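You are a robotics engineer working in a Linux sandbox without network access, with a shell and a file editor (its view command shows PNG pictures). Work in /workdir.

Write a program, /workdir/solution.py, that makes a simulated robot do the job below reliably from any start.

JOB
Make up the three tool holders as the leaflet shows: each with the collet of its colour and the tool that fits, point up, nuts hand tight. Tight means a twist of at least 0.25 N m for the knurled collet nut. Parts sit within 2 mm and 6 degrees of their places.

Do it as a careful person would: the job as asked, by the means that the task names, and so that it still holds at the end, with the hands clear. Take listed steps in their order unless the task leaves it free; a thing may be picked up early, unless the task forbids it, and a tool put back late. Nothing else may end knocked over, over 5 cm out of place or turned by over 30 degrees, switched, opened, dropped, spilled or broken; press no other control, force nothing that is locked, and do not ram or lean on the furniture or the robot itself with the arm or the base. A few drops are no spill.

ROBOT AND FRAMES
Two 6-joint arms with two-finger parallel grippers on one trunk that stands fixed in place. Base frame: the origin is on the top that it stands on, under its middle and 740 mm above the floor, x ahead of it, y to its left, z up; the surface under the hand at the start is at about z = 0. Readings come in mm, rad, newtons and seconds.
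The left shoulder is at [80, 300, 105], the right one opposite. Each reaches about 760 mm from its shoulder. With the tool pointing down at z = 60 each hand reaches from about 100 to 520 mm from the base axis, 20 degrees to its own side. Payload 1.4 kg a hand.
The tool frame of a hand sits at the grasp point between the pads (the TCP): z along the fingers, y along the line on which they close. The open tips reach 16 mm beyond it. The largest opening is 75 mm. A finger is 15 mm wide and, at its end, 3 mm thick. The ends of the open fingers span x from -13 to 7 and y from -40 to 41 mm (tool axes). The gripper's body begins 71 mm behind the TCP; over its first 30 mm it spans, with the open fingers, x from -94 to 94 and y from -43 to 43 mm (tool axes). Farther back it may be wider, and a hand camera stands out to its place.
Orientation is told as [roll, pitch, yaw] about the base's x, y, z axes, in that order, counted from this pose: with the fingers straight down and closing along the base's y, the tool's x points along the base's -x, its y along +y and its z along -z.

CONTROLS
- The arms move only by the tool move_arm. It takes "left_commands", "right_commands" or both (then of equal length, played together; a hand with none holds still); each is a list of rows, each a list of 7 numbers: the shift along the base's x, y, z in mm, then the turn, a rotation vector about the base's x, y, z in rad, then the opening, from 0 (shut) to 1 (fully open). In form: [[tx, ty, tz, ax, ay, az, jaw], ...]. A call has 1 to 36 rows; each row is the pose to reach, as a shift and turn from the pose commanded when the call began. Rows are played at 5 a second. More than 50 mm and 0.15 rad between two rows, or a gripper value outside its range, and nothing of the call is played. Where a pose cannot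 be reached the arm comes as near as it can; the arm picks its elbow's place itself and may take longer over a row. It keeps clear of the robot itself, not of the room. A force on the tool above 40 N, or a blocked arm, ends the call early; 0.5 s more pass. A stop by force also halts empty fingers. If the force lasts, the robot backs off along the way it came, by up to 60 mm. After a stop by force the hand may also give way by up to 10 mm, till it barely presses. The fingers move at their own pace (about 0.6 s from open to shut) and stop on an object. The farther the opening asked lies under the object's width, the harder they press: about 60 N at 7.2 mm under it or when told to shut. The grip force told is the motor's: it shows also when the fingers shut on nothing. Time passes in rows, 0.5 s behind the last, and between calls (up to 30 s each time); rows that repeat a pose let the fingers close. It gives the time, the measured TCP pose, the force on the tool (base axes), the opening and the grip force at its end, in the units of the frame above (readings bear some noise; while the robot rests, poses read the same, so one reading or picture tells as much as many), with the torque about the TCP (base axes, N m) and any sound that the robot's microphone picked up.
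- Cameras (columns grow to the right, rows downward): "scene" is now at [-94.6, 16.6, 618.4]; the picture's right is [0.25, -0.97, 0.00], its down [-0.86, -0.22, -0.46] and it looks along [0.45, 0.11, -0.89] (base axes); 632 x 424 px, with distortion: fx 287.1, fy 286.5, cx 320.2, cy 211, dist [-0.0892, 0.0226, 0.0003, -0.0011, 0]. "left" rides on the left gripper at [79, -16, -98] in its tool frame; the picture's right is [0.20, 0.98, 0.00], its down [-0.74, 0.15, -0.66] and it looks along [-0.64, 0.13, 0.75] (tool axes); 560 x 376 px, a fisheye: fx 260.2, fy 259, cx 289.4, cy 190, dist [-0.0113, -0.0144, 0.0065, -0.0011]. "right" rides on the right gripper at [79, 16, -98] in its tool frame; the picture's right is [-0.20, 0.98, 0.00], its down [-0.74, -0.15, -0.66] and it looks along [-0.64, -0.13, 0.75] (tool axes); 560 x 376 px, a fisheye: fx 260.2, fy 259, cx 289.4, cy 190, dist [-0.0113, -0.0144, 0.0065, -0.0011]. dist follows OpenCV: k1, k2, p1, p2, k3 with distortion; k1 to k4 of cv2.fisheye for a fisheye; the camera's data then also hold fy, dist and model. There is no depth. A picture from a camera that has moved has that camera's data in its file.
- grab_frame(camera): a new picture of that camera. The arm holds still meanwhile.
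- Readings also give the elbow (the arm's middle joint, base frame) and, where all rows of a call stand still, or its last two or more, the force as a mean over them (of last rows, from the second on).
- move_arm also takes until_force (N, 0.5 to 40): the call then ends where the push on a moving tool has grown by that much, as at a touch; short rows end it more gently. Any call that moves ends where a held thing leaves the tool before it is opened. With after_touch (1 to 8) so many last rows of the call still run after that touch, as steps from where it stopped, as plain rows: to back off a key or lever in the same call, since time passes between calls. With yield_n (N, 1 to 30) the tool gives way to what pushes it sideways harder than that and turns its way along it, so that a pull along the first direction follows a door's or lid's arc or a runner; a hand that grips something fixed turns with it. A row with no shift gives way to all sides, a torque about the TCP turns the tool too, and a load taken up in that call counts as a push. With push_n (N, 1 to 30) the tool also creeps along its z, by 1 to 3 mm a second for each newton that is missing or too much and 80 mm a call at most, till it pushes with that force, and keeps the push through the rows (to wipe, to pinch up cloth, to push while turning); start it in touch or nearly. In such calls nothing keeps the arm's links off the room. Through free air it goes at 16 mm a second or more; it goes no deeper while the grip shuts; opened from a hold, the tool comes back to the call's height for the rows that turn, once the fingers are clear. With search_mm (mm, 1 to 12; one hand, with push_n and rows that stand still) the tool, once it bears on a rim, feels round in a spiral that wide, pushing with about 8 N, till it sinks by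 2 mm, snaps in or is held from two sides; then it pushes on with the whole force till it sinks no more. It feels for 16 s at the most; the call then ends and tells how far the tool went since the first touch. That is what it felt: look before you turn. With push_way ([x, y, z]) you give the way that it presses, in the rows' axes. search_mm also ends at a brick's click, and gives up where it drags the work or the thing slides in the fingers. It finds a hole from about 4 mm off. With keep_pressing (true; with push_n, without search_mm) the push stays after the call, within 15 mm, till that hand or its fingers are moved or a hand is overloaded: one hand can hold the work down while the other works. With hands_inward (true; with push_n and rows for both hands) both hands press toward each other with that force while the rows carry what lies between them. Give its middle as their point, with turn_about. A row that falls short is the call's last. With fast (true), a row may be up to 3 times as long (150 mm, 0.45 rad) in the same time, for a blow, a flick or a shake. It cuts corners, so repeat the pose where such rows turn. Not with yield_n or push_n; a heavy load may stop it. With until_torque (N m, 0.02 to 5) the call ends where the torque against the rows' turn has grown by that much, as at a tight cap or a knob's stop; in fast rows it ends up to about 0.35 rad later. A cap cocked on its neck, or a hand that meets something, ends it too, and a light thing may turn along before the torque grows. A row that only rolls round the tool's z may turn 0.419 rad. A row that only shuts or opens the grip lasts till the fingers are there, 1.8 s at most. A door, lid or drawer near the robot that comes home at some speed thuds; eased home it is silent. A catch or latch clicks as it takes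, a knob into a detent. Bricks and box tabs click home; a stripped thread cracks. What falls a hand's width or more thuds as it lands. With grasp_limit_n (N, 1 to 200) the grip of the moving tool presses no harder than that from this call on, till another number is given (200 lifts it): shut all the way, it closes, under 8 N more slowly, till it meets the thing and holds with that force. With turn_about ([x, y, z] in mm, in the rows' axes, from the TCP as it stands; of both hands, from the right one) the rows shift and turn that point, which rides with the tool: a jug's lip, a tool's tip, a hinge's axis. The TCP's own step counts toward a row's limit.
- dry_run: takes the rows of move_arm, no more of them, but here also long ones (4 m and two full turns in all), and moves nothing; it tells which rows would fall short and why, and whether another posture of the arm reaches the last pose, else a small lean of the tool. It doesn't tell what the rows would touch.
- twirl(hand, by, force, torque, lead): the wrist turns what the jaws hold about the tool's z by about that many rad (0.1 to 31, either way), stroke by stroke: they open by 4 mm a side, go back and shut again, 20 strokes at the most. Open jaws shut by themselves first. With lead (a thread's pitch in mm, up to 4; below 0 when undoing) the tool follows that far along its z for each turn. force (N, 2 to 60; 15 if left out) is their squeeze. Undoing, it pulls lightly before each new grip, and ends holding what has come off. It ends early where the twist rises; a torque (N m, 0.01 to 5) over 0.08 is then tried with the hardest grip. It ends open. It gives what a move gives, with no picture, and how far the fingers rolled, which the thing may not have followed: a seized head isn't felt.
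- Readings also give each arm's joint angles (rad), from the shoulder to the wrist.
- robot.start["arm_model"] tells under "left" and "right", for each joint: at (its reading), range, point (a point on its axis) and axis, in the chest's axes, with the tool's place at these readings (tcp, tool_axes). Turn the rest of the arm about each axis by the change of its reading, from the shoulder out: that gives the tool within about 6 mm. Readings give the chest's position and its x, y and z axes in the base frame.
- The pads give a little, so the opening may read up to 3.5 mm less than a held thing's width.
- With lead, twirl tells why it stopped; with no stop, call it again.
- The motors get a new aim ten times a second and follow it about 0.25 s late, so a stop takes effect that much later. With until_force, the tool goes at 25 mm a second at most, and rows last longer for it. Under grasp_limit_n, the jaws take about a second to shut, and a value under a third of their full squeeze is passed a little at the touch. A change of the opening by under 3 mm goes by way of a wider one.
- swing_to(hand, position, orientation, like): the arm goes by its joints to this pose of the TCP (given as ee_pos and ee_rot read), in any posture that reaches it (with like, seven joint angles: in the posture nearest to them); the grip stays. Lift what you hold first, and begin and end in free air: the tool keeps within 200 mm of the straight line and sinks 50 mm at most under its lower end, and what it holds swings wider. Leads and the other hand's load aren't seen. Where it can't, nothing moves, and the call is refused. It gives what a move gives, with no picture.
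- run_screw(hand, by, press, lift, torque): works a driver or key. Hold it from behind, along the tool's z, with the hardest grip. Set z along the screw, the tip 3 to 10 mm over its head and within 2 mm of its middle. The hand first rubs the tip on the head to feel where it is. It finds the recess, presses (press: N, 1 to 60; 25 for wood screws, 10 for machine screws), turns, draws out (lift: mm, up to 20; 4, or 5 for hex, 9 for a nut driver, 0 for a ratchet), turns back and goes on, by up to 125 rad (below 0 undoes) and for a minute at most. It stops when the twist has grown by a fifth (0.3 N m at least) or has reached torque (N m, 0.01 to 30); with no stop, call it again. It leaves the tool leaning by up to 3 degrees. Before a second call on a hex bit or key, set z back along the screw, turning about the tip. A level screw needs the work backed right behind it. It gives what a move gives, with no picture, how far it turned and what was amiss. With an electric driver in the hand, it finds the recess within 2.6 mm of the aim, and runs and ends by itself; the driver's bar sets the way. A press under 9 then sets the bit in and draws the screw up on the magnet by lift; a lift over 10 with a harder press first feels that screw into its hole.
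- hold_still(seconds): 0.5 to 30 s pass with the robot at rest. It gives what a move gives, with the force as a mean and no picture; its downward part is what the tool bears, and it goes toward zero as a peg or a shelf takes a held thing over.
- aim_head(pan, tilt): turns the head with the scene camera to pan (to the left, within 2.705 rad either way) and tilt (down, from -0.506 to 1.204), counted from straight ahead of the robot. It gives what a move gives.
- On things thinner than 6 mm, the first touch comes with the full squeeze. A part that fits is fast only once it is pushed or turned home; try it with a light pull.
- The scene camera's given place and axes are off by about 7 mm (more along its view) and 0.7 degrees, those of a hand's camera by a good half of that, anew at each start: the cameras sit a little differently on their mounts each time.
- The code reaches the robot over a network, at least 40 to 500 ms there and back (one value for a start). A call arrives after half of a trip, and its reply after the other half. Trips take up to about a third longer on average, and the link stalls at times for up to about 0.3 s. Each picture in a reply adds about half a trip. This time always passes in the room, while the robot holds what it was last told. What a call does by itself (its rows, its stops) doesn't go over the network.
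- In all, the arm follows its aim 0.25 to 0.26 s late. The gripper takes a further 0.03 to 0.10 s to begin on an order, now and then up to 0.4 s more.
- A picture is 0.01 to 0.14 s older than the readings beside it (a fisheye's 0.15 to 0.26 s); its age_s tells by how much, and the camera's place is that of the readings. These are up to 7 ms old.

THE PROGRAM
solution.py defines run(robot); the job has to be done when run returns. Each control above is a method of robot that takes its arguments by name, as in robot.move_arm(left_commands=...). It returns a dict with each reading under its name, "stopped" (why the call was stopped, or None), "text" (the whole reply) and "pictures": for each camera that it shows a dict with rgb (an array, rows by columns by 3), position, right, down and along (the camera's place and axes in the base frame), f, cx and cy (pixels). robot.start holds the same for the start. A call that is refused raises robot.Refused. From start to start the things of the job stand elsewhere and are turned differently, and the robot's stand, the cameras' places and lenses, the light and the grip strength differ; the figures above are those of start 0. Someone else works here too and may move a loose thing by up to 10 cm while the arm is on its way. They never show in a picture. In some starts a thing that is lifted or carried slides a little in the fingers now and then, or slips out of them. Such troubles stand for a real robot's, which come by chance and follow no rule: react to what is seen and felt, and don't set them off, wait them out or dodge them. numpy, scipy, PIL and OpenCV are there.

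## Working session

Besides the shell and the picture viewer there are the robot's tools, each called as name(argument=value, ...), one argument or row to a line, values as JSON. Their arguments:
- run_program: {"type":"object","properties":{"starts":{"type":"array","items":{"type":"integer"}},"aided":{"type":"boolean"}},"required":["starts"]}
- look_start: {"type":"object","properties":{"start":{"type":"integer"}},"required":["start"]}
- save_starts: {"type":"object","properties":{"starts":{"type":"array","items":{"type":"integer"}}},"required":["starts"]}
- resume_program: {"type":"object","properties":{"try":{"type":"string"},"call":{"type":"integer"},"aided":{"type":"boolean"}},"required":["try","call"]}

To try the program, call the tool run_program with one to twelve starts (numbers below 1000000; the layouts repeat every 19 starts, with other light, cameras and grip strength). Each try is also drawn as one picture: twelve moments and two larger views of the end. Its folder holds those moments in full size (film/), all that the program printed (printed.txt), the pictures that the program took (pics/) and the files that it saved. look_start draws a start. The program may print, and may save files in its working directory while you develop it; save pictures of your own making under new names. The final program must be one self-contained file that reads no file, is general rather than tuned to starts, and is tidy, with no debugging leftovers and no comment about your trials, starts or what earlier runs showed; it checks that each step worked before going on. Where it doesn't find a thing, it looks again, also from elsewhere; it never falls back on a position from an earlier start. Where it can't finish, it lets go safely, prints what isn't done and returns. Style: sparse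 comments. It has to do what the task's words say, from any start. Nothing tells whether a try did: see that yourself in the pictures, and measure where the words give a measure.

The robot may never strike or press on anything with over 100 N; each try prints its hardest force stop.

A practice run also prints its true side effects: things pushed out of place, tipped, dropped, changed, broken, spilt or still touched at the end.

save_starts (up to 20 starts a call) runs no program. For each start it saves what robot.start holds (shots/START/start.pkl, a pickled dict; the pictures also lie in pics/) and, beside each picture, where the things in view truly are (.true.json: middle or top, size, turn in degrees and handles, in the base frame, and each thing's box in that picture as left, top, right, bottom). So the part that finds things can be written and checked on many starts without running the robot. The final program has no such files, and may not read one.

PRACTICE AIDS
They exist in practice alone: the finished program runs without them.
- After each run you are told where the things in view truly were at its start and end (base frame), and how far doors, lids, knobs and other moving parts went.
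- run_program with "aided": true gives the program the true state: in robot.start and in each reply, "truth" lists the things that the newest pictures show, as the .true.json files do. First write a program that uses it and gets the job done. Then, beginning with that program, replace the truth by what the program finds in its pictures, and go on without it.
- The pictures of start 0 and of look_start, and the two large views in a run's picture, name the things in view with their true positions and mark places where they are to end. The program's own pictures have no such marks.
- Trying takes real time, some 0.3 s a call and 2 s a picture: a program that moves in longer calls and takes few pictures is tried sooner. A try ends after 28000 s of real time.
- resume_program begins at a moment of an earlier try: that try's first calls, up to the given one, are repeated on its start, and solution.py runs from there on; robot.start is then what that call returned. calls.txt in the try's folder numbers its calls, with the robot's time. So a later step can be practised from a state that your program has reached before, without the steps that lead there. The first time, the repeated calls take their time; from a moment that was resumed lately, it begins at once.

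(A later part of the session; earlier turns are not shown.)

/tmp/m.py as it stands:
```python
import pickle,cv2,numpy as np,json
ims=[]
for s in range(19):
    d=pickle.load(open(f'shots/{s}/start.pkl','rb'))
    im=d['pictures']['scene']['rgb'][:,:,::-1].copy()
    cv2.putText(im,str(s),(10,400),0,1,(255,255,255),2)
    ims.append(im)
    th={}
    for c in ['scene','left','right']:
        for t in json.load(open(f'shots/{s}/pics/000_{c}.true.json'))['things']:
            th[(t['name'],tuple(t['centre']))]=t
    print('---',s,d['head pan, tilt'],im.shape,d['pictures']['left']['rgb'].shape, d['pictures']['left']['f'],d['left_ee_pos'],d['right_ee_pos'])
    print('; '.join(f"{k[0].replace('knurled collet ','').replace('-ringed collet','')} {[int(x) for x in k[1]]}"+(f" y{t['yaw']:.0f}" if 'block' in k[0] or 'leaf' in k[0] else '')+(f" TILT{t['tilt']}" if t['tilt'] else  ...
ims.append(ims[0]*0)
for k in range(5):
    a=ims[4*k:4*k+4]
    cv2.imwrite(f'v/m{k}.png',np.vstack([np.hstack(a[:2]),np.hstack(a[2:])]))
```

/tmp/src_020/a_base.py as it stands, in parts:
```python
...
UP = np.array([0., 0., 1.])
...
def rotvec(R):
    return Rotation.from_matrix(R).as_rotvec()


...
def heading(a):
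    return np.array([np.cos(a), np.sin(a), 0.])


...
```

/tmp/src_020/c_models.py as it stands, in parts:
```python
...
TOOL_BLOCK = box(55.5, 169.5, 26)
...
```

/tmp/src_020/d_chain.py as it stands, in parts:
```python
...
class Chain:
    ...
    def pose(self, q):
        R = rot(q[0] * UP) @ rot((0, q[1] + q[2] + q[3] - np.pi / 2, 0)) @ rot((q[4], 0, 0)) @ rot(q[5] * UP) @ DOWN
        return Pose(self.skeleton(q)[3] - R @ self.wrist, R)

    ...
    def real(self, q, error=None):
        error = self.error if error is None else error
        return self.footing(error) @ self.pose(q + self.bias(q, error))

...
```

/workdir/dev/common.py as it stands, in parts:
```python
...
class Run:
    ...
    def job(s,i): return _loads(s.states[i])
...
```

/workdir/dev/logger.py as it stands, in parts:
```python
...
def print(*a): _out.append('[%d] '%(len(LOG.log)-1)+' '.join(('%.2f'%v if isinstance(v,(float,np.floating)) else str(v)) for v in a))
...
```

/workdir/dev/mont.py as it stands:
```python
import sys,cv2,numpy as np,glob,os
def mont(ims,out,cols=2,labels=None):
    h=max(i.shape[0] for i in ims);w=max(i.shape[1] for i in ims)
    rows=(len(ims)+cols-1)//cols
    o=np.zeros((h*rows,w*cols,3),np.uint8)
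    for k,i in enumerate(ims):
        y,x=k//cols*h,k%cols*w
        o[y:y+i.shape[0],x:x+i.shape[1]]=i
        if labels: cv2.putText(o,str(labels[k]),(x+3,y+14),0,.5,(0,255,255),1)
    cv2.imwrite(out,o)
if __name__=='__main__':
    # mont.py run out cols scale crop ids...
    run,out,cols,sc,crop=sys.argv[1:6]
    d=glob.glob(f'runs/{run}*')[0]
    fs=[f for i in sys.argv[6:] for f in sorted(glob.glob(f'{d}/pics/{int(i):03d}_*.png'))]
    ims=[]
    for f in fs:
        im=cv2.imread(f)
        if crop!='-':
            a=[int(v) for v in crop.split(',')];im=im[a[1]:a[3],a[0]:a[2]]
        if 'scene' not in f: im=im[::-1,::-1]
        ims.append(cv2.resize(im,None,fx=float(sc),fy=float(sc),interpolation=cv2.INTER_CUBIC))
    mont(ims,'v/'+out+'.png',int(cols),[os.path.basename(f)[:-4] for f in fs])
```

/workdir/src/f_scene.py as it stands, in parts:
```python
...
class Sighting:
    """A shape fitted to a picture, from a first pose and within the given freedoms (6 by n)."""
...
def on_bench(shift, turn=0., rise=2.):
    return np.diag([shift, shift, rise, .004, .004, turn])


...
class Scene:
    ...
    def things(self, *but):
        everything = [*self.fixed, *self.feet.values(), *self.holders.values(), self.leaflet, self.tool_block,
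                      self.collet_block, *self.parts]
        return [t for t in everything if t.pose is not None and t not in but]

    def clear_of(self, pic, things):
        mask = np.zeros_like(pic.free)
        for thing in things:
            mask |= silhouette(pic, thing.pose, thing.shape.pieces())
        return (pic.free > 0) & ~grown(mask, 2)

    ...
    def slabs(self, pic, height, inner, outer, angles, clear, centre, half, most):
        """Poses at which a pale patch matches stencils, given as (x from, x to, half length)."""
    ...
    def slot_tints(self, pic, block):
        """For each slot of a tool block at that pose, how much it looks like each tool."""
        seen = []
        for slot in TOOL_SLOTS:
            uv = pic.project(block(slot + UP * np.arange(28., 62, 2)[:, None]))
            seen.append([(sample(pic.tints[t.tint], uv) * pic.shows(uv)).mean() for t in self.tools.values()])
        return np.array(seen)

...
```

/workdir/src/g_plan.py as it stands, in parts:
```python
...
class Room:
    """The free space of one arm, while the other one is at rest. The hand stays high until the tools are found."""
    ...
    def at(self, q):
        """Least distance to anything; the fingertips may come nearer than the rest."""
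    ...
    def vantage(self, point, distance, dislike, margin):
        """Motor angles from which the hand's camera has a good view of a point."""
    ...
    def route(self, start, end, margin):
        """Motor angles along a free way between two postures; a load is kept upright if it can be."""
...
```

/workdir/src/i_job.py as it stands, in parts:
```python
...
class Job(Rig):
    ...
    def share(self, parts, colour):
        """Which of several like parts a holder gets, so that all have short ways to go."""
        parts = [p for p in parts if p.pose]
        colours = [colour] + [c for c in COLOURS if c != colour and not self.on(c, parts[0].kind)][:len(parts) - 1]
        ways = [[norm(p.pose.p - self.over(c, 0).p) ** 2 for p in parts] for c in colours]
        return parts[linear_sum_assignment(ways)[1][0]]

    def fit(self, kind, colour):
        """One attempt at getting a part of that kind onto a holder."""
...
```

```bash
cd /workdir && sed -n 200,400p src/i_job.py; cat dev/logger.py dev/x_drop.py dev/common.py dev/m.py dev/p
```

```text
                arm.go(arm.tool.moved(UP * max(high - arm.load.p[2], 2)), 6, free=False)
            raise
        self.release(arm)
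        part.pose, part.holder = target.pose, colour
        arm.go(self.above(arm, arm.tool), 8, free=False)
        self.check(arm, part)

    def put_away(self, arm):
        """Sets down what the hand holds, on a free place nearby."""
        if arm.held:
            targets = [Target(Pose(place)) for place in self.scene.free_places(arm.held, arm.tool.p * (1, 1, 0))]
            self.set_down(arm, min(targets, key=lambda target: self.access(arm, arm.held, arm.hold, target)))

    def release(self, arm):
        part, arm.held = arm.held, None
        arm.play([arm.q])
        arm.grip(part.width + 13)

    def above(self, arm, pose):
        """A pose up and back from a grasp, as far as the arm allows."""
        ways = [pose.moved(rise * UP - back * pose.z) for rise, back in ((20, 25), (0, 40), (26, 0), (0, 25), (0, 10))]
        return next((way for way in ways if arm.slack(arm.solve(way)) > .025), ways[-1])

    def shows(self, pic, part):
        """How far above its supposed place a part on a holder shows; None if it is not there."""
        others = self.scene.things(part)
        seen = Sighting(pic, part.shape, part.pose, on_bench(.3, rise=3), others)
        if part.kind == 'tool':
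            ring = Edges.circle(self.over(part.holder, MOUTHS['tool']).p, 8.5, 1).X
            behind = part.shape.hides(part.pose, pic.pose.p, ring, -1.5)
            tint = sample(pic.tints[part.holder], pic.project(ring))
            there = seen.score > .45 or tint[behind].sum() < .4 * tint[~behind].mean() * behind.sum()
            LOG and print('ring', tint[behind].mean(), tint[~behind].mean())  #D
        else:
            there = seen.score > .35 and paint(pic, part, seen.pose, pic.free > 0)[0] > .3
        LOG and print('check', part.name, seen.score, paint(pic, part, seen.pose, pic.free > 0)[0], seen.pose.p - part.pose.p, LOG.off(part, seen.pose))  #D
        return seen.pose.p[2] - part.pose.p[2] if there and pic.anchored else None

    def check(self, arm, part):
        """Makes sure that a part sits where it should, looking from other sides in case of doubt."""
        eyes, heights = [], []
        for _ in range(3):
            dislike = lambda q, eye: sum(ramp(norm(eye - e), 120, 0) for e in eyes)
            pic = self.view(arm, part.middle, dislike) if eyes else self.look(arm)
            eyes.append(pic.pose.p)
            heights.append(self.shows(pic, part))
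            if heights[-1] is not None and abs(heights[-1]) < 2:
                return
        if heights.count(None) > 1:
            part.lose()
            raise Trouble('it is not on the holder')
        raise Trouble('it does not sit at its height')

    def strokes(self, nut):
        """The arm, hold and first and last spin of the longest easy stroke round a nut."""
        best = 0, None
        for tilt, arm in product(self.TILTS, self.arms):
            hold, room = hold_of(nut, tilt), Room(self.scene, arm, nut.width + 14, self.stack(nut.holder))
            grasps = [hand_at(self.over(nut.holder, NUT_HOME - 3), spin, hold) for spin in SPINS]
            easy = np.array([room.cost([g, g.moved(35 * UP)]) < 1.6 for g in grasps] * 2)
            for i in np.flatnonzero(easy[1:len(SPINS) + 1] & ~easy[:len(SPINS)]):
                span = min(np.argmin(easy[i + 1:]) - 1, 20) * (SPINS[1] - SPINS[0])
                merit = min(span, 2.6) * (1 - .5 * abs(tilt)) * (1 - norm(nut.pose.p - arm.base) / 3000)
                middle, half = SPINS[(i + 1) % len(SPINS)] + span / 2, min(span, 2.8) / 2
                if merit > best[0]:
                    best = merit, (arm, hold, middle + half, middle - half)
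        if best[1] is None:
            raise Trouble('there is no room to turn it')
        return best[1]

    def tighten(self, nut):
        colour, gap = nut.holder, nut.width + 14
        arm, hold, first, last = self.strokes(nut)
        LOG and print('strokes', arm.name, angle(hold.z, -UP), first, last)  #D
        middle = (first + last) / 2
        at = lambda spin, sunk=0: hand_at(nut.pose.moved(-sunk * UP), spin, hold)
        spin = lambda: middle + rotvec(arm.tool.R @ at(middle).R.T)[2]
        twist = lambda: (arm.torque + np.cross(arm.tool.p - nut.pose.p, arm.force) / 1000)[2]

        def arc(end, step=.11, sunk=0):
            return [arm.solve(at(s, sunk)) for s in np.linspace(spin(), end, int(abs(end - spin()) / step) + 2)]

        def turn():
            """Runs the nut down briskly while there is thread left, and feels its way near the end."""
            before, left = spin(), (SEATS['nut'] - NUT_HOME) / THREAD_LEAD - .8 - nut.turned
            by, step, sunk, torque = (left, .11, 3, .6) if left > .3 else (.3, .04, 1, .3)
            if arm.follow(arc(max(last, before - by), step, sunk), free=False, until_torque=torque) or twist() > .25:
                for goal in spin() - .03 * np.arange(1, 8):
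                    LOG and print('  twist', twist(), goal, spin(), arm.force)  #D
                    if twist() >= self.TWIST:
                        break
                    arm.play(arc(goal, sunk=1)[1:])
            nut.turned += before - spin()
            nut.pose = self.over(colour, max(NUT_HOME, SEATS['nut'] - nut.turned * THREAD_LEAD))
            LOG and print('  stroke', nut.turned, twist(), arm.force, (arm.tool @ hold).p - self.over(colour, 0).p)  #D

        arm.shunned.append(at(middle))
        self.travel(arm, arm.solve(self.above(arm, at(middle))), gap)
        arm.shunned.pop()
        self.look(arm)
        arm.settle(self.above(arm, at(middle)), 2)
        arm.settle(at(middle), 1.5, 8)
        try:
            for _ in range(120):
                if not arm.spans(nut) or spin() < last + .1:
                    arm.play([arm.q] * 2, gap)
                    arm.follow(arc(first))
                    arm.settle(at(first), 1.3)
                    arm.grip(0)
                    if not arm.spans(nut):
                        raise Trouble('the fingers did not close on it')
                turn()
                if twist() >= self.TWIST:
                    break
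            else:
                raise Trouble('it turns without getting tight')
            LOG and print('TIGHT', nut.turned, twist())  #D
        finally:
            arm.play([arm.q] * 2, gap)
            arm.follow(arc(middle))
            arm.go(self.above(arm, arm.tool), 8, free=False)
        nut.pose = self.over(colour, NUT_HOME)
        self.check(arm, nut)
        self.tight.add(colour)

    def share(self, parts, colour):
        """Which of several like parts a holder gets, so that all have short ways to go."""
        parts = [p for p in parts if p.pose]
        colours = [colour] + [c for c in COLOURS if c != colour and not self.on(c, parts[0].kind)][:len(parts) - 1]
        ways = [[norm(p.pose.p - self.over(c, 0).p) ** 2 for p in parts] for c in colours]
        return parts[linear_sum_assignment(ways)[1][0]]

    def fit(self, kind, colour):
        """One attempt at getting a part of that kind onto a holder."""
        scene = self.scene
        if not any(arm.held for arm in self.arms) and not self.on(colour, kind):
            parts = scene.loose(dict(collet=[scene.collets[colour]], tool=[scene.tools[colour]], nut=scene.nuts)[kind])
            self.glance()
            if not any(part.pose for part in parts):
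                self.search(parts[0])
            self.fetch(self.share(parts, colour), self.seat(kind, colour))
        for arm in self.arms:
            if arm.held:
                self.put(arm, colour)
        if kind == 'nut' and self.on(colour, kind):
            self.tighten(self.on(colour, kind))

    def done(self, kind, colour):
        return colour in self.tight if kind == 'nut' else self.on(colour, kind) is not None

    def step(self, kind, colour):
        """Tries a step until it is done or has failed too often."""
        for _ in range(8):
            try:
                self.fit(kind, colour)
            except Trouble as trouble:
                LOG and print('TROUBLE', kind, colour, trouble)  #D
                self.troubles[colour] = trouble
                if isinstance(trouble, DeadEnd):
                    break
            if self.done(kind, colour):
                break
        for arm in self.arms:
            self.put_away(arm)

    def lacking(self, colour):
        return next((kind for kind in SEATS if not self.done(kind, colour)), None)

    def work(self):
        """Goes through the leaflet's steps, and a second time for whatever was left over."""
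        for _, kind, colour in product(range(2), SEATS, COLOURS):
            if self.lacking(colour) == kind:
                self.step(kind, colour)


def run(robot):
    job = Job(robot)
    try:
        job.survey()
        job.work()
    except Trouble as trouble:
        print(f'Stopped early: {trouble}.')
    for arm, action in product(job.arms, (job.put_away, job.park)):
        with suppress(Trouble):
            action(arm)
    for colour in filter(job.lacking, COLOURS):
        print(f'Not done: the {colour} holder, from its {job.lacking(colour)} on '
              f'({job.troubles.get(colour, "not begun")}).')
import pickle as _pk, traceback as _tb, time as _tm, builtins as _bi, io as _io, base64 as _b64
_out=[]
def print(*a): _out.append('[%d] '%(len(LOG.log)-1)+' '.join(('%.2f'%v if isinstance(v,(float,np.floating)) else str(v)) for v in a))
def _named():
    N={k:v for k,v in globals().items() if isinstance(v,(Lathe,Prism)) or (isinstance(v,type) and v.__module__==Pose.__module__)}
    N.update({'C'+k:v for k,v in COLLETS.items()});N.update({'T'+k:v for k,v in TOOLS.items()});N['robot']=globals().get('LOG');return N
def _dumps(o):
    I={id(v):k for k,v in _named().items()};b=_io.BytesIO()
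    class P(_pk.Pickler):
        def persistent_id(s,o):return I.get(id(o))
    P(b).dump(o);return b.getvalue()
def _loads(b):
    N=_named()
    class U(_pk.Unpickler):
        def persistent_load(s,k):return N[k]
    return U(_io.BytesIO(b)).load()
class _Log:
    def __init__(s,r): s._r=r;s.start=r.start;s.Refused=r.Refused;s.log=[('start',None,r.start)];s.truth=r.start.get('truth');s.T={};s.extra=[];s.states={};s.job=None
    def __getattr__(s,n):
        f=getattr(s._r,n)
        def g(**k):
            if s.job is not None:s.states[len(s.log)-1]=_dumps(s.job)
            t=_tm.time()
            try:o=f(**k)
            except s.Refused as e:
                s.log.append((n,k,{'text':'REFUSED '+str(e)}));print('REFUSED',e);raise
            s.log.append((n,k,o));s.T.setdefault(n,[]).append(_tm.time()-t)
            if n=='grab_frame' and o.get('truth'):s.truth=o['truth']
            if n!='grab_frame' and s.note():print('  >',s.note())
            return o
        return g
    def note(s):
        return ' | '.join(l for l in s.log[-1][2]['text'].split('\n') if l.strip() and not l.startswith(('left_','right_','chest','head','t:')) and 'joints allow' not in l)
    def true(s,name,near=None):
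        if isinstance(name,Part):
            near=name.middle if name.pose is not None else np.zeros(3)
            name='nut' if name.kind=='nut' else name.colour+'-r' if name.kind=='collet' else dict(red='thin',yellow='drill',blue='thick')[name.colour]
        c=[t for t in s.truth or () if name in t['name']]
        if not c:return None
        t=min(c,key=lambda t:norm(np.array(t['centre'])-near));return [int(v) for v in t['centre']],t['tilt'],t['yaw'],t['foot_top_z']
_run=run
_init=Job.__init__
def _init2(s,r):_init(s,r);LOG.job=s
Job.__init__=_init2
def run(robot):
    global LOG
    LOG=r=_Log(robot);np.set_printoptions(suppress=True,linewidth=170,precision=2);t=_tm.time()
    try:
        if '_STATE' in globals():
            job=_loads(_b64.b64decode(_STATE));r.job=job
            for a in job.arms:a.note(robot.start)
            resumed(job)
        else:_run(r)
    except Exception:print(_tb.format_exc());_bi.print('CRASH')
    finally:
        _bi.print('\n'.join(l for l in _out if any(w in l for w in ('TROUBLE','SLID','Not done','Stopped early','TIGHT')))[:900])
        print('wall',_tm.time()-t,'cpu',_tm.process_time(),{k:(len(v),round(sum(v))) for k,v in r.T.items()})
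        _pk.dump(r.log,open('log.pkl','wb'));open('log.txt','w').write('\n'.join(_out)+'\n');_pk.dump((r.extra,r.states),open('extra.pkl','wb'))
def _off(s,part,pose):
    t=s.true(part)
    if t is None or s.job is None:return ''
    if not hasattr(s.job,'F'):
        m=[t for t in s.start.get('truth') or () if 'magn' in t['name']]
        if not m:return ''
        s.job.F=np.array(m[0]['centre'])*(1,1,0)-(360,460,0)
    e=s.job.scene.fixture.local(pose(UP*part.shape.height/2))+s.job.F-t[0]
    return 'err %s true %s tilt %s'%(e.round(1),t[0],t[1])
_Log.off=_off
def resumed(job):
    job.work()
    for arm in job.arms:job.park(arm)
_reg=Scene.register
def _reg2(s,pic,doubt):
    g=pic.pose;c=_reg(s,pic,doubt);d=g.to(pic.pose);print('look' if pic.fisheye else 'glance',pic.fit.score,int(pic.fit.count),d[0].round(1),np.degrees(d[1]).round(1));return c
Scene.register=_reg2

def _run(robot):
    job=Job(robot);job.survey();S=job.scene;rng=np.random.default_rng(int(abs(robot.start['left_ee_pos'][2]*1000+robot.start['right_ee_pos'][0]*10)))
    steps=list(product(SEATS,COLOURS));rng.shuffle(steps)
    for kind,c in steps:
        kind,c=str(kind),str(c)
        try:
            parts=[p for p in S.loose(dict(collet=[S.collets[c]],tool=[S.tools[c]],nut=S.nuts)[kind])]
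            if not any(p.pose for p in parts):job.search(parts[0])
            part=job.share(parts,c);t=job.seat(kind,c)
            for _ in range(3):
                if not any(a.held for a in job.arms) and part.pose:
                    with suppress(Trouble):job.fetch(part,t)
            if not any(a.held for a in job.arms):continue
            arm,=[a for a in job.arms if a.held];spin=job.access(arm,part,arm.hold,t)[1]
            q=arm.solve(hand_at(t.pose.moved(t.rise*UP),spin,arm.hold))
            path=arm.paced(Room(S,arm,arm.gap).route(arm.joints(arm.aim),q,25),28)
            path=path[:1+int(rng.random()*.7*len(path))];arm.held=None;arm.play(path);part.pose=arm.load;arm.grip(part.width+16)
            part.lose();part.holder='gone';job.stand_back();job.glance();n0=len(LOG.log)-1
            name='nut' if kind=='nut' else c+'-r' if kind=='collet' else dict(red='thin',yellow='drill',blue='thick')[c]
            def find():
                T=[t for t in LOG.truth if name in t['name']]
                if kind=='nut':
                    F=np.array([t for t in robot.start['truth'] if 'magn' in t['name']][0]['centre'])*(1,1,0)-(360,460,0)
                    K=[p.pose.p for p in S.nuts if p.pose]+[j.pose.p for j in S.fixed if j.name=='junknut']
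                    T=[t for t in T if all(norm((S.fixture(np.array(t['centre'])-F)-k)[:2])>15 for k in K)]
                return T[0] if T else None
            F=np.array([t for t in robot.start['truth'] if 'magn' in t['name']][0]['centre'])*(1,1,0)-(360,460,0)
            T=find()
            with suppress(Trouble):job.view(arm,part.last.p*(1,1,0)+15*UP)
            T=find() or T
            if T:
                p=S.fixture(np.array(T['centre'])-F);eyes=[];a=min(job.arms,key=lambda a:norm(a.base-p))
                for _ in range(2):
                    with suppress(Trouble):eyes.append(job.view(a,p+rng.normal(size=3)*(10,10,0),lambda q,eye:sum(ramp(norm(eye-e),150,0) for e in eyes)).pose.p)
                r=45 if kind=='tool' else 22
                S.fixed.append(Thing('junk'+kind,Lathe([(r,0),(r,12 if kind=='tool' else 30)],[],[]),Pose(p*(1,1,0))))
            LOG.extra.append((kind,c,n0,len(LOG.log)-1,part.last.p,T,F))
        except Trouble as e:print('TROUBLE',kind,c,e)
import glob,pickle,sys,os,json
os.chdir('/workdir');sys.path.insert(0,'dev')
for f in sorted(glob.glob('src/*.py')): exec(compile(open(f).read(),f,'exec'))
from mont import mont
np.set_printoptions(suppress=True,linewidth=170,precision=2)
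def shots(run):
    L=pickle.load(open(sorted(glob.glob(f'runs/{run}*'))[0]+'/log.pkl','rb'));last={};out=[]
    for i,(n,k,o) in enumerate(L):
        if 'left_ee_pos' in o: last=o
        if n=='grab_frame': out.append((i,k['camera'],o['pictures'][k['camera']],last,o.get('truth')))
    return L[0][2],out
def draw(pic,uvs,scale=3,box=None,cols=((0,0,255),(0,255,0),(255,0,255),(0,255,255)),flip=True):
    if box is None:
        a=np.vstack(uvs);lo=np.maximum(a.min(0)-10,0).astype(int);hi=(a.max(0)+10).astype(int);box=(*lo,*hi)
    im=pic.rgb[box[1]:box[3],box[0]:box[2],::-1].astype(np.uint8)
    if scale>20: scale=scale/max(im.shape[:2])
    im=cv2.resize(im,None,fx=scale,fy=scale,interpolation=cv2.INTER_CUBIC)
    for uv,c in zip(uvs,cols*9):
        for p in (uv-box[:2]+.5)*scale-.5: cv2.circle(im,(int(round(p[0])),int(round(p[1]))),1 if scale>2.5 else 0,c,-1)
    return im[::-1,::-1].copy() if flip and pic.fisheye else im
class Run:
    "a logged try, with the program's state before each call"
    def __init__(s,run,extra=None):
        s.dir=sorted(glob.glob(f'runs/{run}*'))[0];s.L=pickle.load(open(s.dir+'/log.pkl','rb'));s.extra,s.states=pickle.load(open(s.dir+'/extra.pkl','rb'))
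    def job(s,i): return _loads(s.states[i])
    def pic(s,i):
        "picture of call i, posed with the state after it"
        n,k,o=s.L[i];c=k['camera'];pic=Picture(o['pictures'][c]);J=s.job(i if i in s.states else i-1)
        if c!='scene':
            a=J.arms[HANDS.index(c)];pic.pose=a.tool@a.mount();pic.free[grown(gripper_mask(pic,a.mount(),a.gap),3)]=0
            J.scene.hide_arms(pic,[b for b in J.arms if b is not a]);return pic,J,a
        J.scene.hide_arms(pic,J.arms);return pic,J,None
    def truth(s,i,name,near=0):
        c=[t for t in s.L[i][2].get('truth',()) if name in t['name']]
        return min(c,key=lambda t:norm(np.array(t['centre'])-near)) if c else None
import io as _io,pickle as _pk
_s=open('dev/logger.py').read();exec(_s[_s.index('def _named'):_s.index('class _Log')])
LOG=None
if 0:
    class Job:pass
# m.py run cols scale crop|- calls...  -> v/m.png (pictures by call number)
import sys,pickle,glob,cv2,numpy as np
sys.path.insert(0,'/workdir/dev');from mont import mont
run,cols,sc,crop=sys.argv[1:5];L=pickle.load(open(sorted(glob.glob(f'/workdir/runs/{run}*'))[0]+'/log.pkl','rb'));ims=[]
for i in sys.argv[5:]:
    n,k,o=L[int(i)];c=k['camera'] if k else 'scene';im=np.array(o['pictures'][c]['rgb'],np.uint8)[...,::-1]
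    if c!='scene':im=im[::-1,::-1]
    if crop!='-':a=[int(v) for v in crop.split(',')];im=im[a[1]:a[3],a[0]:a[2]]
    ims.append(cv2.resize(im,None,fx=float(sc),fy=float(sc),interpolation=cv2.INTER_CUBIC if float(sc)>1 else cv2.INTER_AREA))
mont(ims,'/workdir/v/m.png',int(cols),sys.argv[5:])
#!/bin/bash
awk -F'[][]' -v a=$2 -v b=$3 '$2>=a && $2<=b' /workdir/runs/$1/log.txt | grep -v -E "${4:-zzzz}" | sed 's/ for the / /;s/ holder / /' | cut -c1-170
```

```bash
cd /workdir && grep -n grab runs/021_start16/calls.txt | head -40 | cut -c1-100; python3 dev/m.py 021_start16 2 1 - 0 24 27 31 && cat dev/sub.py dev/t_scene.py
```

```text
3:3 7.1 s grab_frame
5:5 11.9 s grab_frame
7:7 15.8 s grab_frame
9:9 20.0 s grab_frame
12:12 30.0 s grab_frame
14:14 34.0 s grab_frame
16:16 37.5 s grab_frame
18:18 40.7 s grab_frame
20:20 45.1 s grab_frame
21:21 46.8 s grab_frame
23:23 50.5 s grab_frame
24:24 51.5 s grab_frame
27:27 57.7 s grab_frame
28:28 58.9 s grab_frame
31:31 65.7 s grab_frame
32:32 66.8 s grab_frame
35:35 72.8 s grab_frame
36:36 73.9 s grab_frame
39:39 79.7 s grab_frame
40:40 81.2 s grab_frame
43:43 89.1 s grab_frame
44:44 90.3 s grab_frame
47:47 100.4 s grab_frame
48:48 102.0 s grab_frame
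51:51 113.5 s grab_frame
52:52 114.9 s grab_frame
55:55 127.9 s grab_frame
56:56 129.4 s grab_frame
59:59 141.3 s grab_frame
60:60 142.6 s grab_frame
63:63 153.8 s grab_frame
64:64 155.0 s grab_frame
67:67 165.0 s grab_frame
68:68 165.9 s grab_frame
71:71 174.8 s grab_frame
import sys
def sub(f,a,b):
    f='/workdir/src/'+f if '/' not in f else f
    s=open(f).read()
    assert s.count(a)==1,(f,s.count(a),a[:70])
    open(f,'w').write(s.replace(a,b))
def cut(f,a,z,b):
    "replace from the start of a up to (not including) z; z=None: to the end"
    f='/workdir/src/'+f if '/' not in f else f
    s=open(f).read()
    assert s.count(a)==1,(f,s.count(a),a[:70])
    i=s.index(a);j=len(s) if z is None else s.index(z,i+1)
    open(f,'w').write(s[:i]+b+s[j:])
exec(open('/workdir/dev/common.py').read())
import time
class Fake:
    def __init__(s,st):s.start=st
W=[]
for s in map(int,sys.argv[1:]) if sys.argv[1:] else sorted(map(int,os.listdir('shots'))):
    t0=time.time();d=pickle.load(open(f'shots/{s}/start.pkl','rb'));pic=Picture(d['pictures']['scene'])
    T=json.load(open(f'shots/{s}/pics/000_scene.true.json'))['things']
    arms=[Arm(Fake(d),h) for h in HANDS];S=Scene(arms);S.hide_arms(pic,arms)
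    mg=[t for t in T if 'magn' in t['name']][0]['centre'];F=np.array([mg[0]-360,mg[1]-460,0])
    if not S.find_fixture(pic):print(s,'NO FIXTURE');continue
    S.register(pic,np.diag([3,3,10,.008,.008,.008])**2)
    G=Pose(F)@S.fixture.inv();S.find_leaflet(pic);S.find_blocks(pic);o=[f'{s} fix',(S.fixture.p-F)[:2].round(0),''.join(c[0] for c in S.holders)]
    for th,loc in((S.leaflet,(96,0,0)),(S.tool_block,(0,0,0)),(S.collet_block,(0,0,0)),(S.tools['red'],(0,0,0))):
        t=[t for t in T if t['name']==(th.name if 'red' not in th.name else 'thin end mill')]
        o.append('-' if th.pose is None else int(norm((G(th.pose(loc))-t[0]['centre'])[:2])) if t else '?')
    for p in [*S.collets.values(),S.nuts[0]]:
        tt=[np.array(t['centre']) for t in T if ((p.colour or 'x')+'-r' in t['name'] or (p.kind=='nut' and 'nut' in t['name']))];got=set()
        for f in S.sightings(pic,p):
            e=[norm((G(f.pose.p)-t)[:2]) for t in tt]+[999]
            if min(e)<20:got.add(np.argmin(e));W.append(np.r_[f.why,min(e)])
            else:o.append(f'FALSE {p.tint} {G(f.pose.p).round()} {f.why}')
        o+=[f'miss {p.tint} {t[:2]}'+('' if pic.shows(pic.project(G.local(t))) else ' (hidden)') for i,t in enumerate(tt) if i not in got]
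    print(*o,round(time.time()-t0,1))
print(np.percentile(W,[0,5,50,95,100],axis=0))
```

View /workdir/v/m.png

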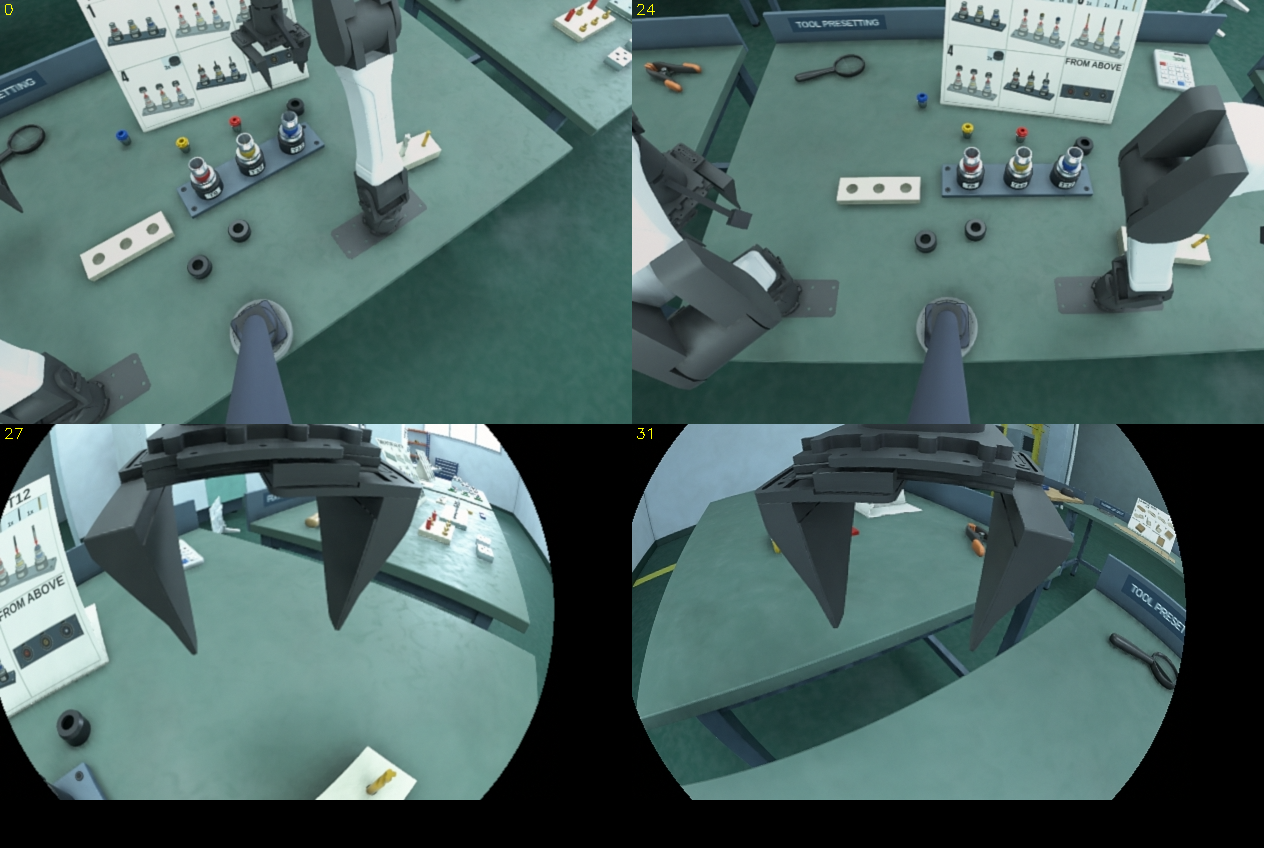

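```bash
cd /workdir && python3 - <<'E'
exec(open('dev/common.py').read())
R=Run('021_start16')
print([(i,k['camera']) for i,(n,k,o) in enumerate(R.L) if n=='grab_frame'])
for t in R.L[0][2]['truth']: print(t['name'],t['centre'],t.get('yaw'))
E
dev/p 021_start16 0 30; python3 dev/m.py 021_start16 3 .8 - 12 14 16 18 23 35
```

```text
[(3, 'left'), (5, 'left'), (7, 'left'), (9, 'left'), (12, 'right'), (14, 'right'), (16, 'right'), (18, 'right'), (20, 'scene'), (21, 'scene'), (23, 'left'), (24, 'scene'), (27, 'right'), (28, 'scene'), (31, 'left'), (32, 'scene'), (35, 'right'), (36, 'scene'), (39, 'left'), (40, 'scene'), (43, 'right'), (44, 'scene'), (47, 'left'), (48, 'scene'), (51, 'right'), (52, 'scene'), (55, 'left'), (56, 'scene'), (59, 'right'), (60, 'scene'), (63, 'left'), (64, 'scene'), (67, 'right'), (68, 'scene'), (71, 'left')]
red-ringed collet [426.0, -172.0, 17.0] -149.0
thin end mill [142.0, -480.0, 37.0] -97.0
yellow-ringed collet [438.0, -49.0, 17.0] -155.0
blue-ringed collet [538.0, 57.0, 17.0] -25.0
thick end mill [149.0, -424.0, 46.0] -97.0
knurled collet nut [167.0, 40.0, 11.0] -83.0
knurled collet nut [191.0, -56.0, 11.0] 77.0
knurled collet nut [400.0, -315.0, 11.0] -109.0
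collet block [285.0, 140.0, 9.0] -90.0
leaflet [601.0, -208.0, 133.0] -99.0
tool block [149.0, -424.0, 13.0] -97.0
magnifying glass [670.0, 310.0, 9.0] -70.0
[0] glance 0.74 342 [ 1.4 -3.4 -2.8] [0.2 0.2 0.1]
[3] look 0.76 809 [20.8 -7.5 -1.1] [-0.8  0.3  2.1]
[5] look 0.68 887 [-0.1  0.1 -2.2] [0.6 0.  0.2]
[7] look 0.69 738 [ 0.3 -0.1  1.4] [-0.2 -0.5 -0. ]
[9] look 0.64 516 [-1.1  1.2  1.1] [ 0.1 -0.1  0.2]
[12] look 0.75 964 [27.  -7.2 -1.7] [-0.2 -2.9  4. ]
[14] look 0.61 666 [0.2 0.3 0.2] [0.3 0.3 0.3]
[16] look 0.69 992 [ 0.5 -0.6 -0.1] [ 0.1 -0.2 -0.1]
[18] look 0.66 735 [ 0.4 -2.4 -0.6] [-0.1 -0.3  0.2]
[20] glance 0.75 341 [  2.  -10.3  -4.5] [-0.5  0.2  0.1]
[21] glance 0.74 338 [  2.2 -10.3  -4.5] [-0.5  0.2  0.1]
[23] look 0.00 0 [0. 0. 0.] [0. 0. 0.]
[24] glance 0.74 339 [  2.2 -10.3  -4.6] [-0.5  0.2  0.1]
[27] look 0.75 25 [0. 0. 0.] [0. 0. 0.]
[28] glance 0.74 339 [  2.2 -10.3  -4.4] [-0.5  0.2  0.1]
```

View /workdir/v/m.png

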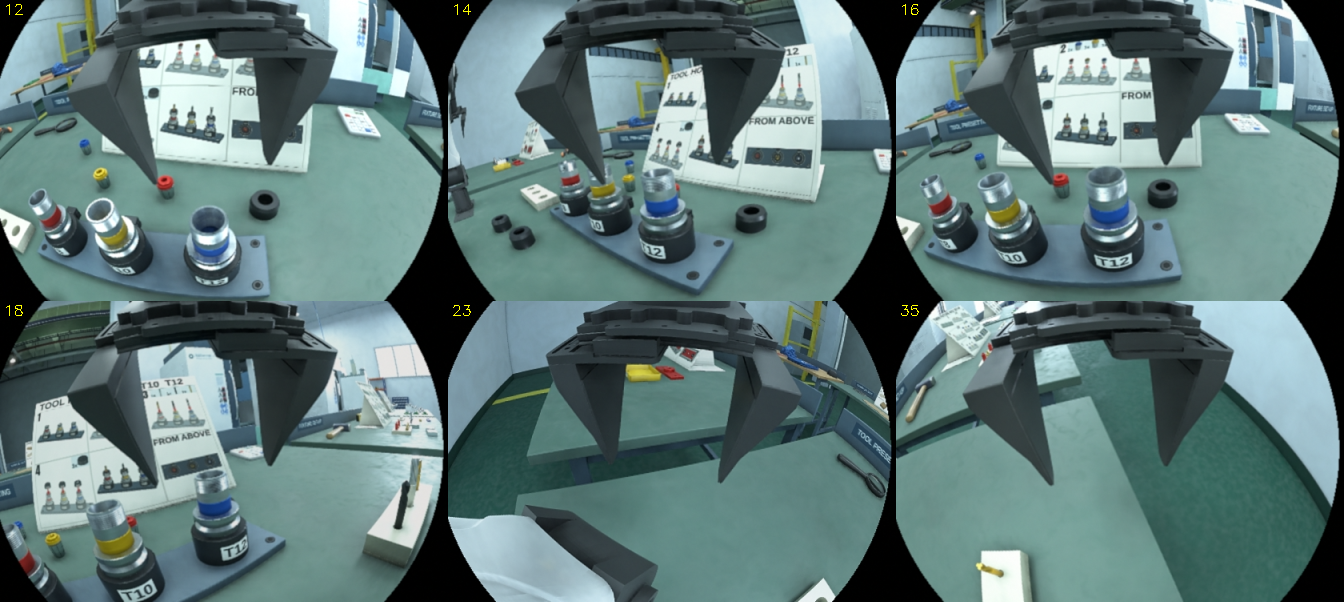

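```bash
cd /workdir && cat > /tmp/a.py <<'E'
exec(open('dev/common.py').read())
R=Run('021_start16')
J=R.job(20);a=J.arms[1];print(a.base,a.limits,a.error[:6],a.rest,a.q)
pt=a.base*(1,1,0)+160*heading(-.7)+15*UP
room=Room(J.scene,a,75)
try:
    q=room.vantage(pt,210,lambda q,e:0,25);print(q,room.at(q),a.real(q).p)
    p=room.route(a.q,q,25);print(len(p))
except Trouble as e:print(e)
pic,J,a=R.pic(18);S=J.scene
others=S.things(S.tool_block,S.collet_block,*S.tools.values())
clear=S.clear_of(pic,[t for t in others if not isinstance(t,Part)])
G=S.slabs(pic,18,(-28,28,85),(-48,48,107),np.arange(-1.55,1.6,.1),clear,S.CENTRE,S.HALF,4)
for g in G:
    f=Sighting(pic,TOOL_BLOCK,g,on_bench(8,.06),others);print(g.p,rotvec(g.R),f.pose.p,f.score,f.fit.count,f.fit.share(0),f.fit.share(1),S.slot_tints(pic,f.pose))
print([ (t.name,t.pose.p) for t in S.things()])
E
python3 /tmp/a.py
```

```text
[  60.  -300.   104.9] [[-2.58  3.02]
 [-1.54  2.06]
 [-0.21  2.81]
 [-2.87  0.21]
 [-1.54  1.54]
 [-2.06  2.06]] [ 0.02 -0.   -0.   -0.04 -0.    0.05] [-1.64 -0.42  1.54 -0.05  0.06  0.05] [-1.63 -0.42  1.55 -0.06  0.05  0.04]
there is no place to look from
[ 210. -840.    0.] [0.   0.   1.55] [ 213.18 -835.14   -1.25] 0.2963934687459593 25.786231780898458 0.36534632382014737 0.05945582204311761 [[0.   0.   0.5 ]
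 [0.   0.   0.65]
 [0.   0.   0.9 ]]
[ 680. -605.    0.] [0.   0.   0.75] [ 687.08 -597.13    0.24] 0.2288017873997119 21.964971590372343 0.22971242392640334 0.21207223184849416 [[0.   0.49 0.  ]
 [0.   0.32 0.13]
 [0.   0.27 0.41]]
[ 145. -640.    0.] [0.   0.   0.05] [ 142.22 -639.92   -0.01] 0.6329253676929388 53.7986562538998 0.7864134801994588 0.22413207545126224 [[0.   0.   0.64]
 [0.   0.   0.52]
 [0.   0.   0.57]]
[ 145. -540.    0.] [ 0.    0.   -0.05] [ 163.06 -543.1     0.72] 0.5323223720912175 61.21707279049001 0.6431819529686447 0.27383417120965997 [[0.   0.   0.57]
 [0.   0.   0.88]
 [0.   0.   1.  ]]
[('post', array([0., 0., 0.])), ('post', array([0., 0., 0.])), ('arm plate', array([ 60., 300.,   0.])), ('arm plate', array([  60., -300.,    0.])), ('plate', array([ 337.38, -152.68,    0.  ])), ('lug', array([369.45, -52.04,   0.  ])), ('lug', array([ 371.37, -152.02,    0.  ])), ('lug', array([ 373.29, -252.  ,    0.  ])), ('arm', array([ 60., 300.,   0.])), ('arm', array([  60., -300.,    0.])), ('red holder', array([335.46, -52.69,   0.  ])), ('yellow holder', array([ 337.38, -152.68,    0.  ])), ('blue holder', array([ 339.3 , -252.66,    0.  ])), ('leaflet', array([ 543.56, -192.52,   -0.13])), ('collet block', array([307.05, 132.88,   1.01])), ('collet for the red holder', array([ 452.91, -171.94,    0.23])), ('collet for the yellow holder', array([463.07, -49.3 ,   0.23])), ('collet for the blue holder', array([561.51,  59.63,   0.16])), ('nut', array([ 432.45, -316.19,   -1.42])), ('nut', array([191.71,  33.85,  -0.2 ])), ('nut', array([216.93, -61.39,  -0.49]))]
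```

```bash
cd /workdir && grep -H -E "slipped out" runs/*/log.txt | cut -c1-120; echo; grep -H -E "SLID" runs/*/log.txt | cut -c1-110 | head -50; ls runs | wc -l; ls runs | cut -c1-3 | uniq -c | tr '\n' ' '
```

```text
runs/017_start28/log.txt:[58] TROUBLE collet yellow it slipped out of the fingers
runs/017_start28/log.txt:[292] TROUBLE nut red it slipped out of the fingers
runs/017_start5/log.txt:[96] TROUBLE collet blue it slipped out of the fingers
runs/018_start5/log.txt:[62] TROUBLE collet yellow it slipped out of the fingers
runs/020_start20/log.txt:[363] TROUBLE nut yellow it slipped out of the fingers
runs/020_start35/log.txt:[32] TROUBLE collet red it slipped out of the fingers

runs/011_start0/log.txt:[116] regard 0.53 0.74 [0.04 0.16 0.02] [ 5.01 -0.02 -1.52] -3.30 SLID err [ 2.3  3.4 
runs/011_start0/log.txt:[157] regard 0.73 0.82 [ 0.01  0.   -0.01] [ 0.65 -0.04 -1.15] -0.08 SLID err [ 2.7  3
runs/011_start0/log.txt:[326] regard 0.75 0.87 [ 0.02 -0.01 -0.  ] [-0.01 -0.01 -1.4 ] 0.72 SLID err [ 3.7  4.
runs/011_start0/log.txt:[332] regard 0.77 0.86 [0.05 0.01 0.01] [ 1.09 -0.06  0.33] -0.54 SLID err [ 4.4  5.8 
runs/011_start13/log.txt:[99] regard 0.45 0.58 [-0.01  0.15 -0.02] [ 2.69  0.03 -2.41] -0.29 SLID err [ 2.8  0
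runs/011_start13/log.txt:[117] regard 0.41 0.60 [-0.01 -0.14  0.  ] [ 4.49  0.09 -2.06] -1.55 SLID err [ 1.7  
runs/011_start13/log.txt:[221] regard 0.41 0.56 [-0.01 -0.06  0.  ] [ 3.55  0.   -1.72] -2.17 SLID err [ 0.8  
runs/011_start13/log.txt:[231] regard 0.53 0.62 [ 0.01  0.02 -0.01] [ 3.32 -0.04 -2.44] -2.30 SLID err [ 3.6  
runs/011_start13/log.txt:[248] regard 0.64 0.74 [ 0.02 -0.04  0.  ] [-1.2   0.04 -1.49] 2.10 SLID err [ 3.   1
runs/011_start13/log.txt:[491] regard 0.64 0.75 [ 0.04 -0.02  0.  ] [-1.05  0.02 -1.32] 2.24 SLID err [ 5.6 -0
runs/011_start13/log.txt:[724] regard 0.71 0.80 [ 0.03 -0.   -0.  ] [-1.09  0.01 -0.9 ] 1.94 SLID err [ 7.7  0
runs/011_start8/log.txt:[212] regard 0.40 0.46 [ 0.01 -0.09 -0.  ] [ -0.45  -0.11 -10.5 ] 0.99 SLID err [-0.2 
runs/011_start8/log.txt:[263] regard 0.48 0.56 [0.02 0.02 0.  ] [ 0.31  0.04 -3.37] 0.04 SLID err [ 2.2 -3.  -
runs/011_start8/log.txt:[347] regard 0.54 0.61 [-0.01 -0.23 -0.  ] [-0.57 -0.1  -1.69] 0.42 SLID err [-1.3 -0.
runs/011_start8/log.txt:[370] regard 0.59 0.73 [0.05 0.09 0.  ] [ 1.21 -0.06  6.  ] 0.80 SLID err [0.5 0.5 8.4
runs/011_start9/log.txt:[71] regard 0.53 0.61 [-0.05  0.03  0.  ] [-1.49 -0.01  0.74] 0.99 SLID err [-0.  -0.9
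runs/011_start9/log.txt:[242] regard 0.49 0.59 [-0.01 -0.09 -0.01] [ 2.1  -0.12  0.27] -2.11 SLID err [-1.6 -0
runs/016_start9/log.txt:[294] regard 1.55 2.23 [ 0.35  0.09 -0.37] SLID 0.35 err [-0.1 -0.   0.3] true [261, 2
runs/017_start10/log.txt:[130] regard 1.05 1.52 [ 0.06 -0.03 -1.94] SLID 0.25 err [ 1.7  0.8 -2.7] true [309, 
runs/017_start10/log.txt:[195] regard 0.58 1.10 [-3.18  0.62  0.05] SLID 0.35 err [ 1.5 -0.9  0.4] true [180, 
runs/017_start15/log.txt:[36] regard 1.48 1.89 [ 1.21  0.02 -0.02] SLID 0.35 err [-1.   0.3  0.6] true [312, -
runs/017_start2/log.txt:[105] regard 1.28 1.55 [ 0.57 -0.18 -1.52] SLID 0.25 err [ 0.4 -0.4 -1.8] true [261, -
runs/017_start2/log.txt:[190] regard 1.01 1.58 [ 2.74 -0.3   0.09] SLID 0.35 err [ 0.7 -0.1  0.4] true [259, -
runs/017_start20/log.txt:[161] regard 1.10 2.24 [-0.13 -0.05 -4.19] SLID 0.25 err [-0.   1.   1.6] true [181, 
runs/017_start28/log.txt:[179] regard 0.24 0.49 [-0.17 -0.34  3.97] SLID 0.25 err [0.3 0.5 3.5] true [259, -10
runs/017_start28/log.txt:[191] regard 0.09 0.85 [-2.54  0.03  0.11] SLID 0.35 err [ 0.9 -0.2  3.9] true [260, 
runs/017_start28/log.txt:[194] regard 0.51 0.86 [ 2.5  -0.11  0.01] SLID 0.35 err [0.4 0.8 3.4] true [260, -99
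runs/017_start28/log.txt:[422] regard 0.40 1.18 [ -0.47  -0.12 -14.48] SLID 0.25 err [ 1.6  0.6 -1.4] true [39
runs/017_start28/log.txt:[422] regard 1.20 1.70 [-1.51  0.04  2.47] SLID 0.25 err [ 0.3 -0.2  1.1] true [393, 
runs/017_start4/log.txt:[258] regard 0.85 1.12 [  0.1    1.04 -21.97] SLID 0.25 err [ -0.7   0.2 -22.1] true [
runs/017_start4/log.txt:[264] regard 0.28 1.08 [-8.71  0.56  0.34] SLID 0.35 err [ -5.1  -0.8 -21.2] true [310
runs/017_start4/log.txt:[270] regard 0.43 0.87 [-17.44   0.16   1.54] SLID 0.35 err [-11.2  -4.  -21.6] true [
runs/018_start20/log.txt:[67] regard 0.52 0.18 [-0.11  0.   -2.13] SLID 
runs/018_start34/log.txt:[34] regard 0.57 0.57 [-0.22  0.22 -2.27] SLID 
runs/019_start28/log.txt:[152] regard 0.20 0.00 [  0.06   0.23 -10.48] SLID 
runs/019_start28/log.txt:[188] regard 0.00 0.00 [-0. -0. 11.] SLID 
runs/019_start33/log.txt:[167] regard 0.82 0.90 [ 8.1  -0.65  0.77] SLID 
runs/019_start33/log.txt:[182] regard 0.66 0.77 [ 5.45 -0.54  0.39] SLID 
runs/019_start33/log.txt:[438] regard 0.95 0.90 [-13.68   0.94   1.42] SLID 
runs/020_start5/log.txt:[90] regard 0.68 [-0.16 -0.07 -2.36] SLID 
runs/020_start8/log.txt:[91] regard 0.68 [-0.12  0.29 -2.26] SLID 
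runs/020_start8/log.txt:[101] regard 0.63 [-0.03 -0.11 -2.05] SLID 
68
      1 002       1 003       2 004       1 005       1 006       1 007       1 008       1 009       1 010       4 011       1 012       1 013       1 014       1 015       2 016      12 017      12 018       2 019      12 020      10 021 
```

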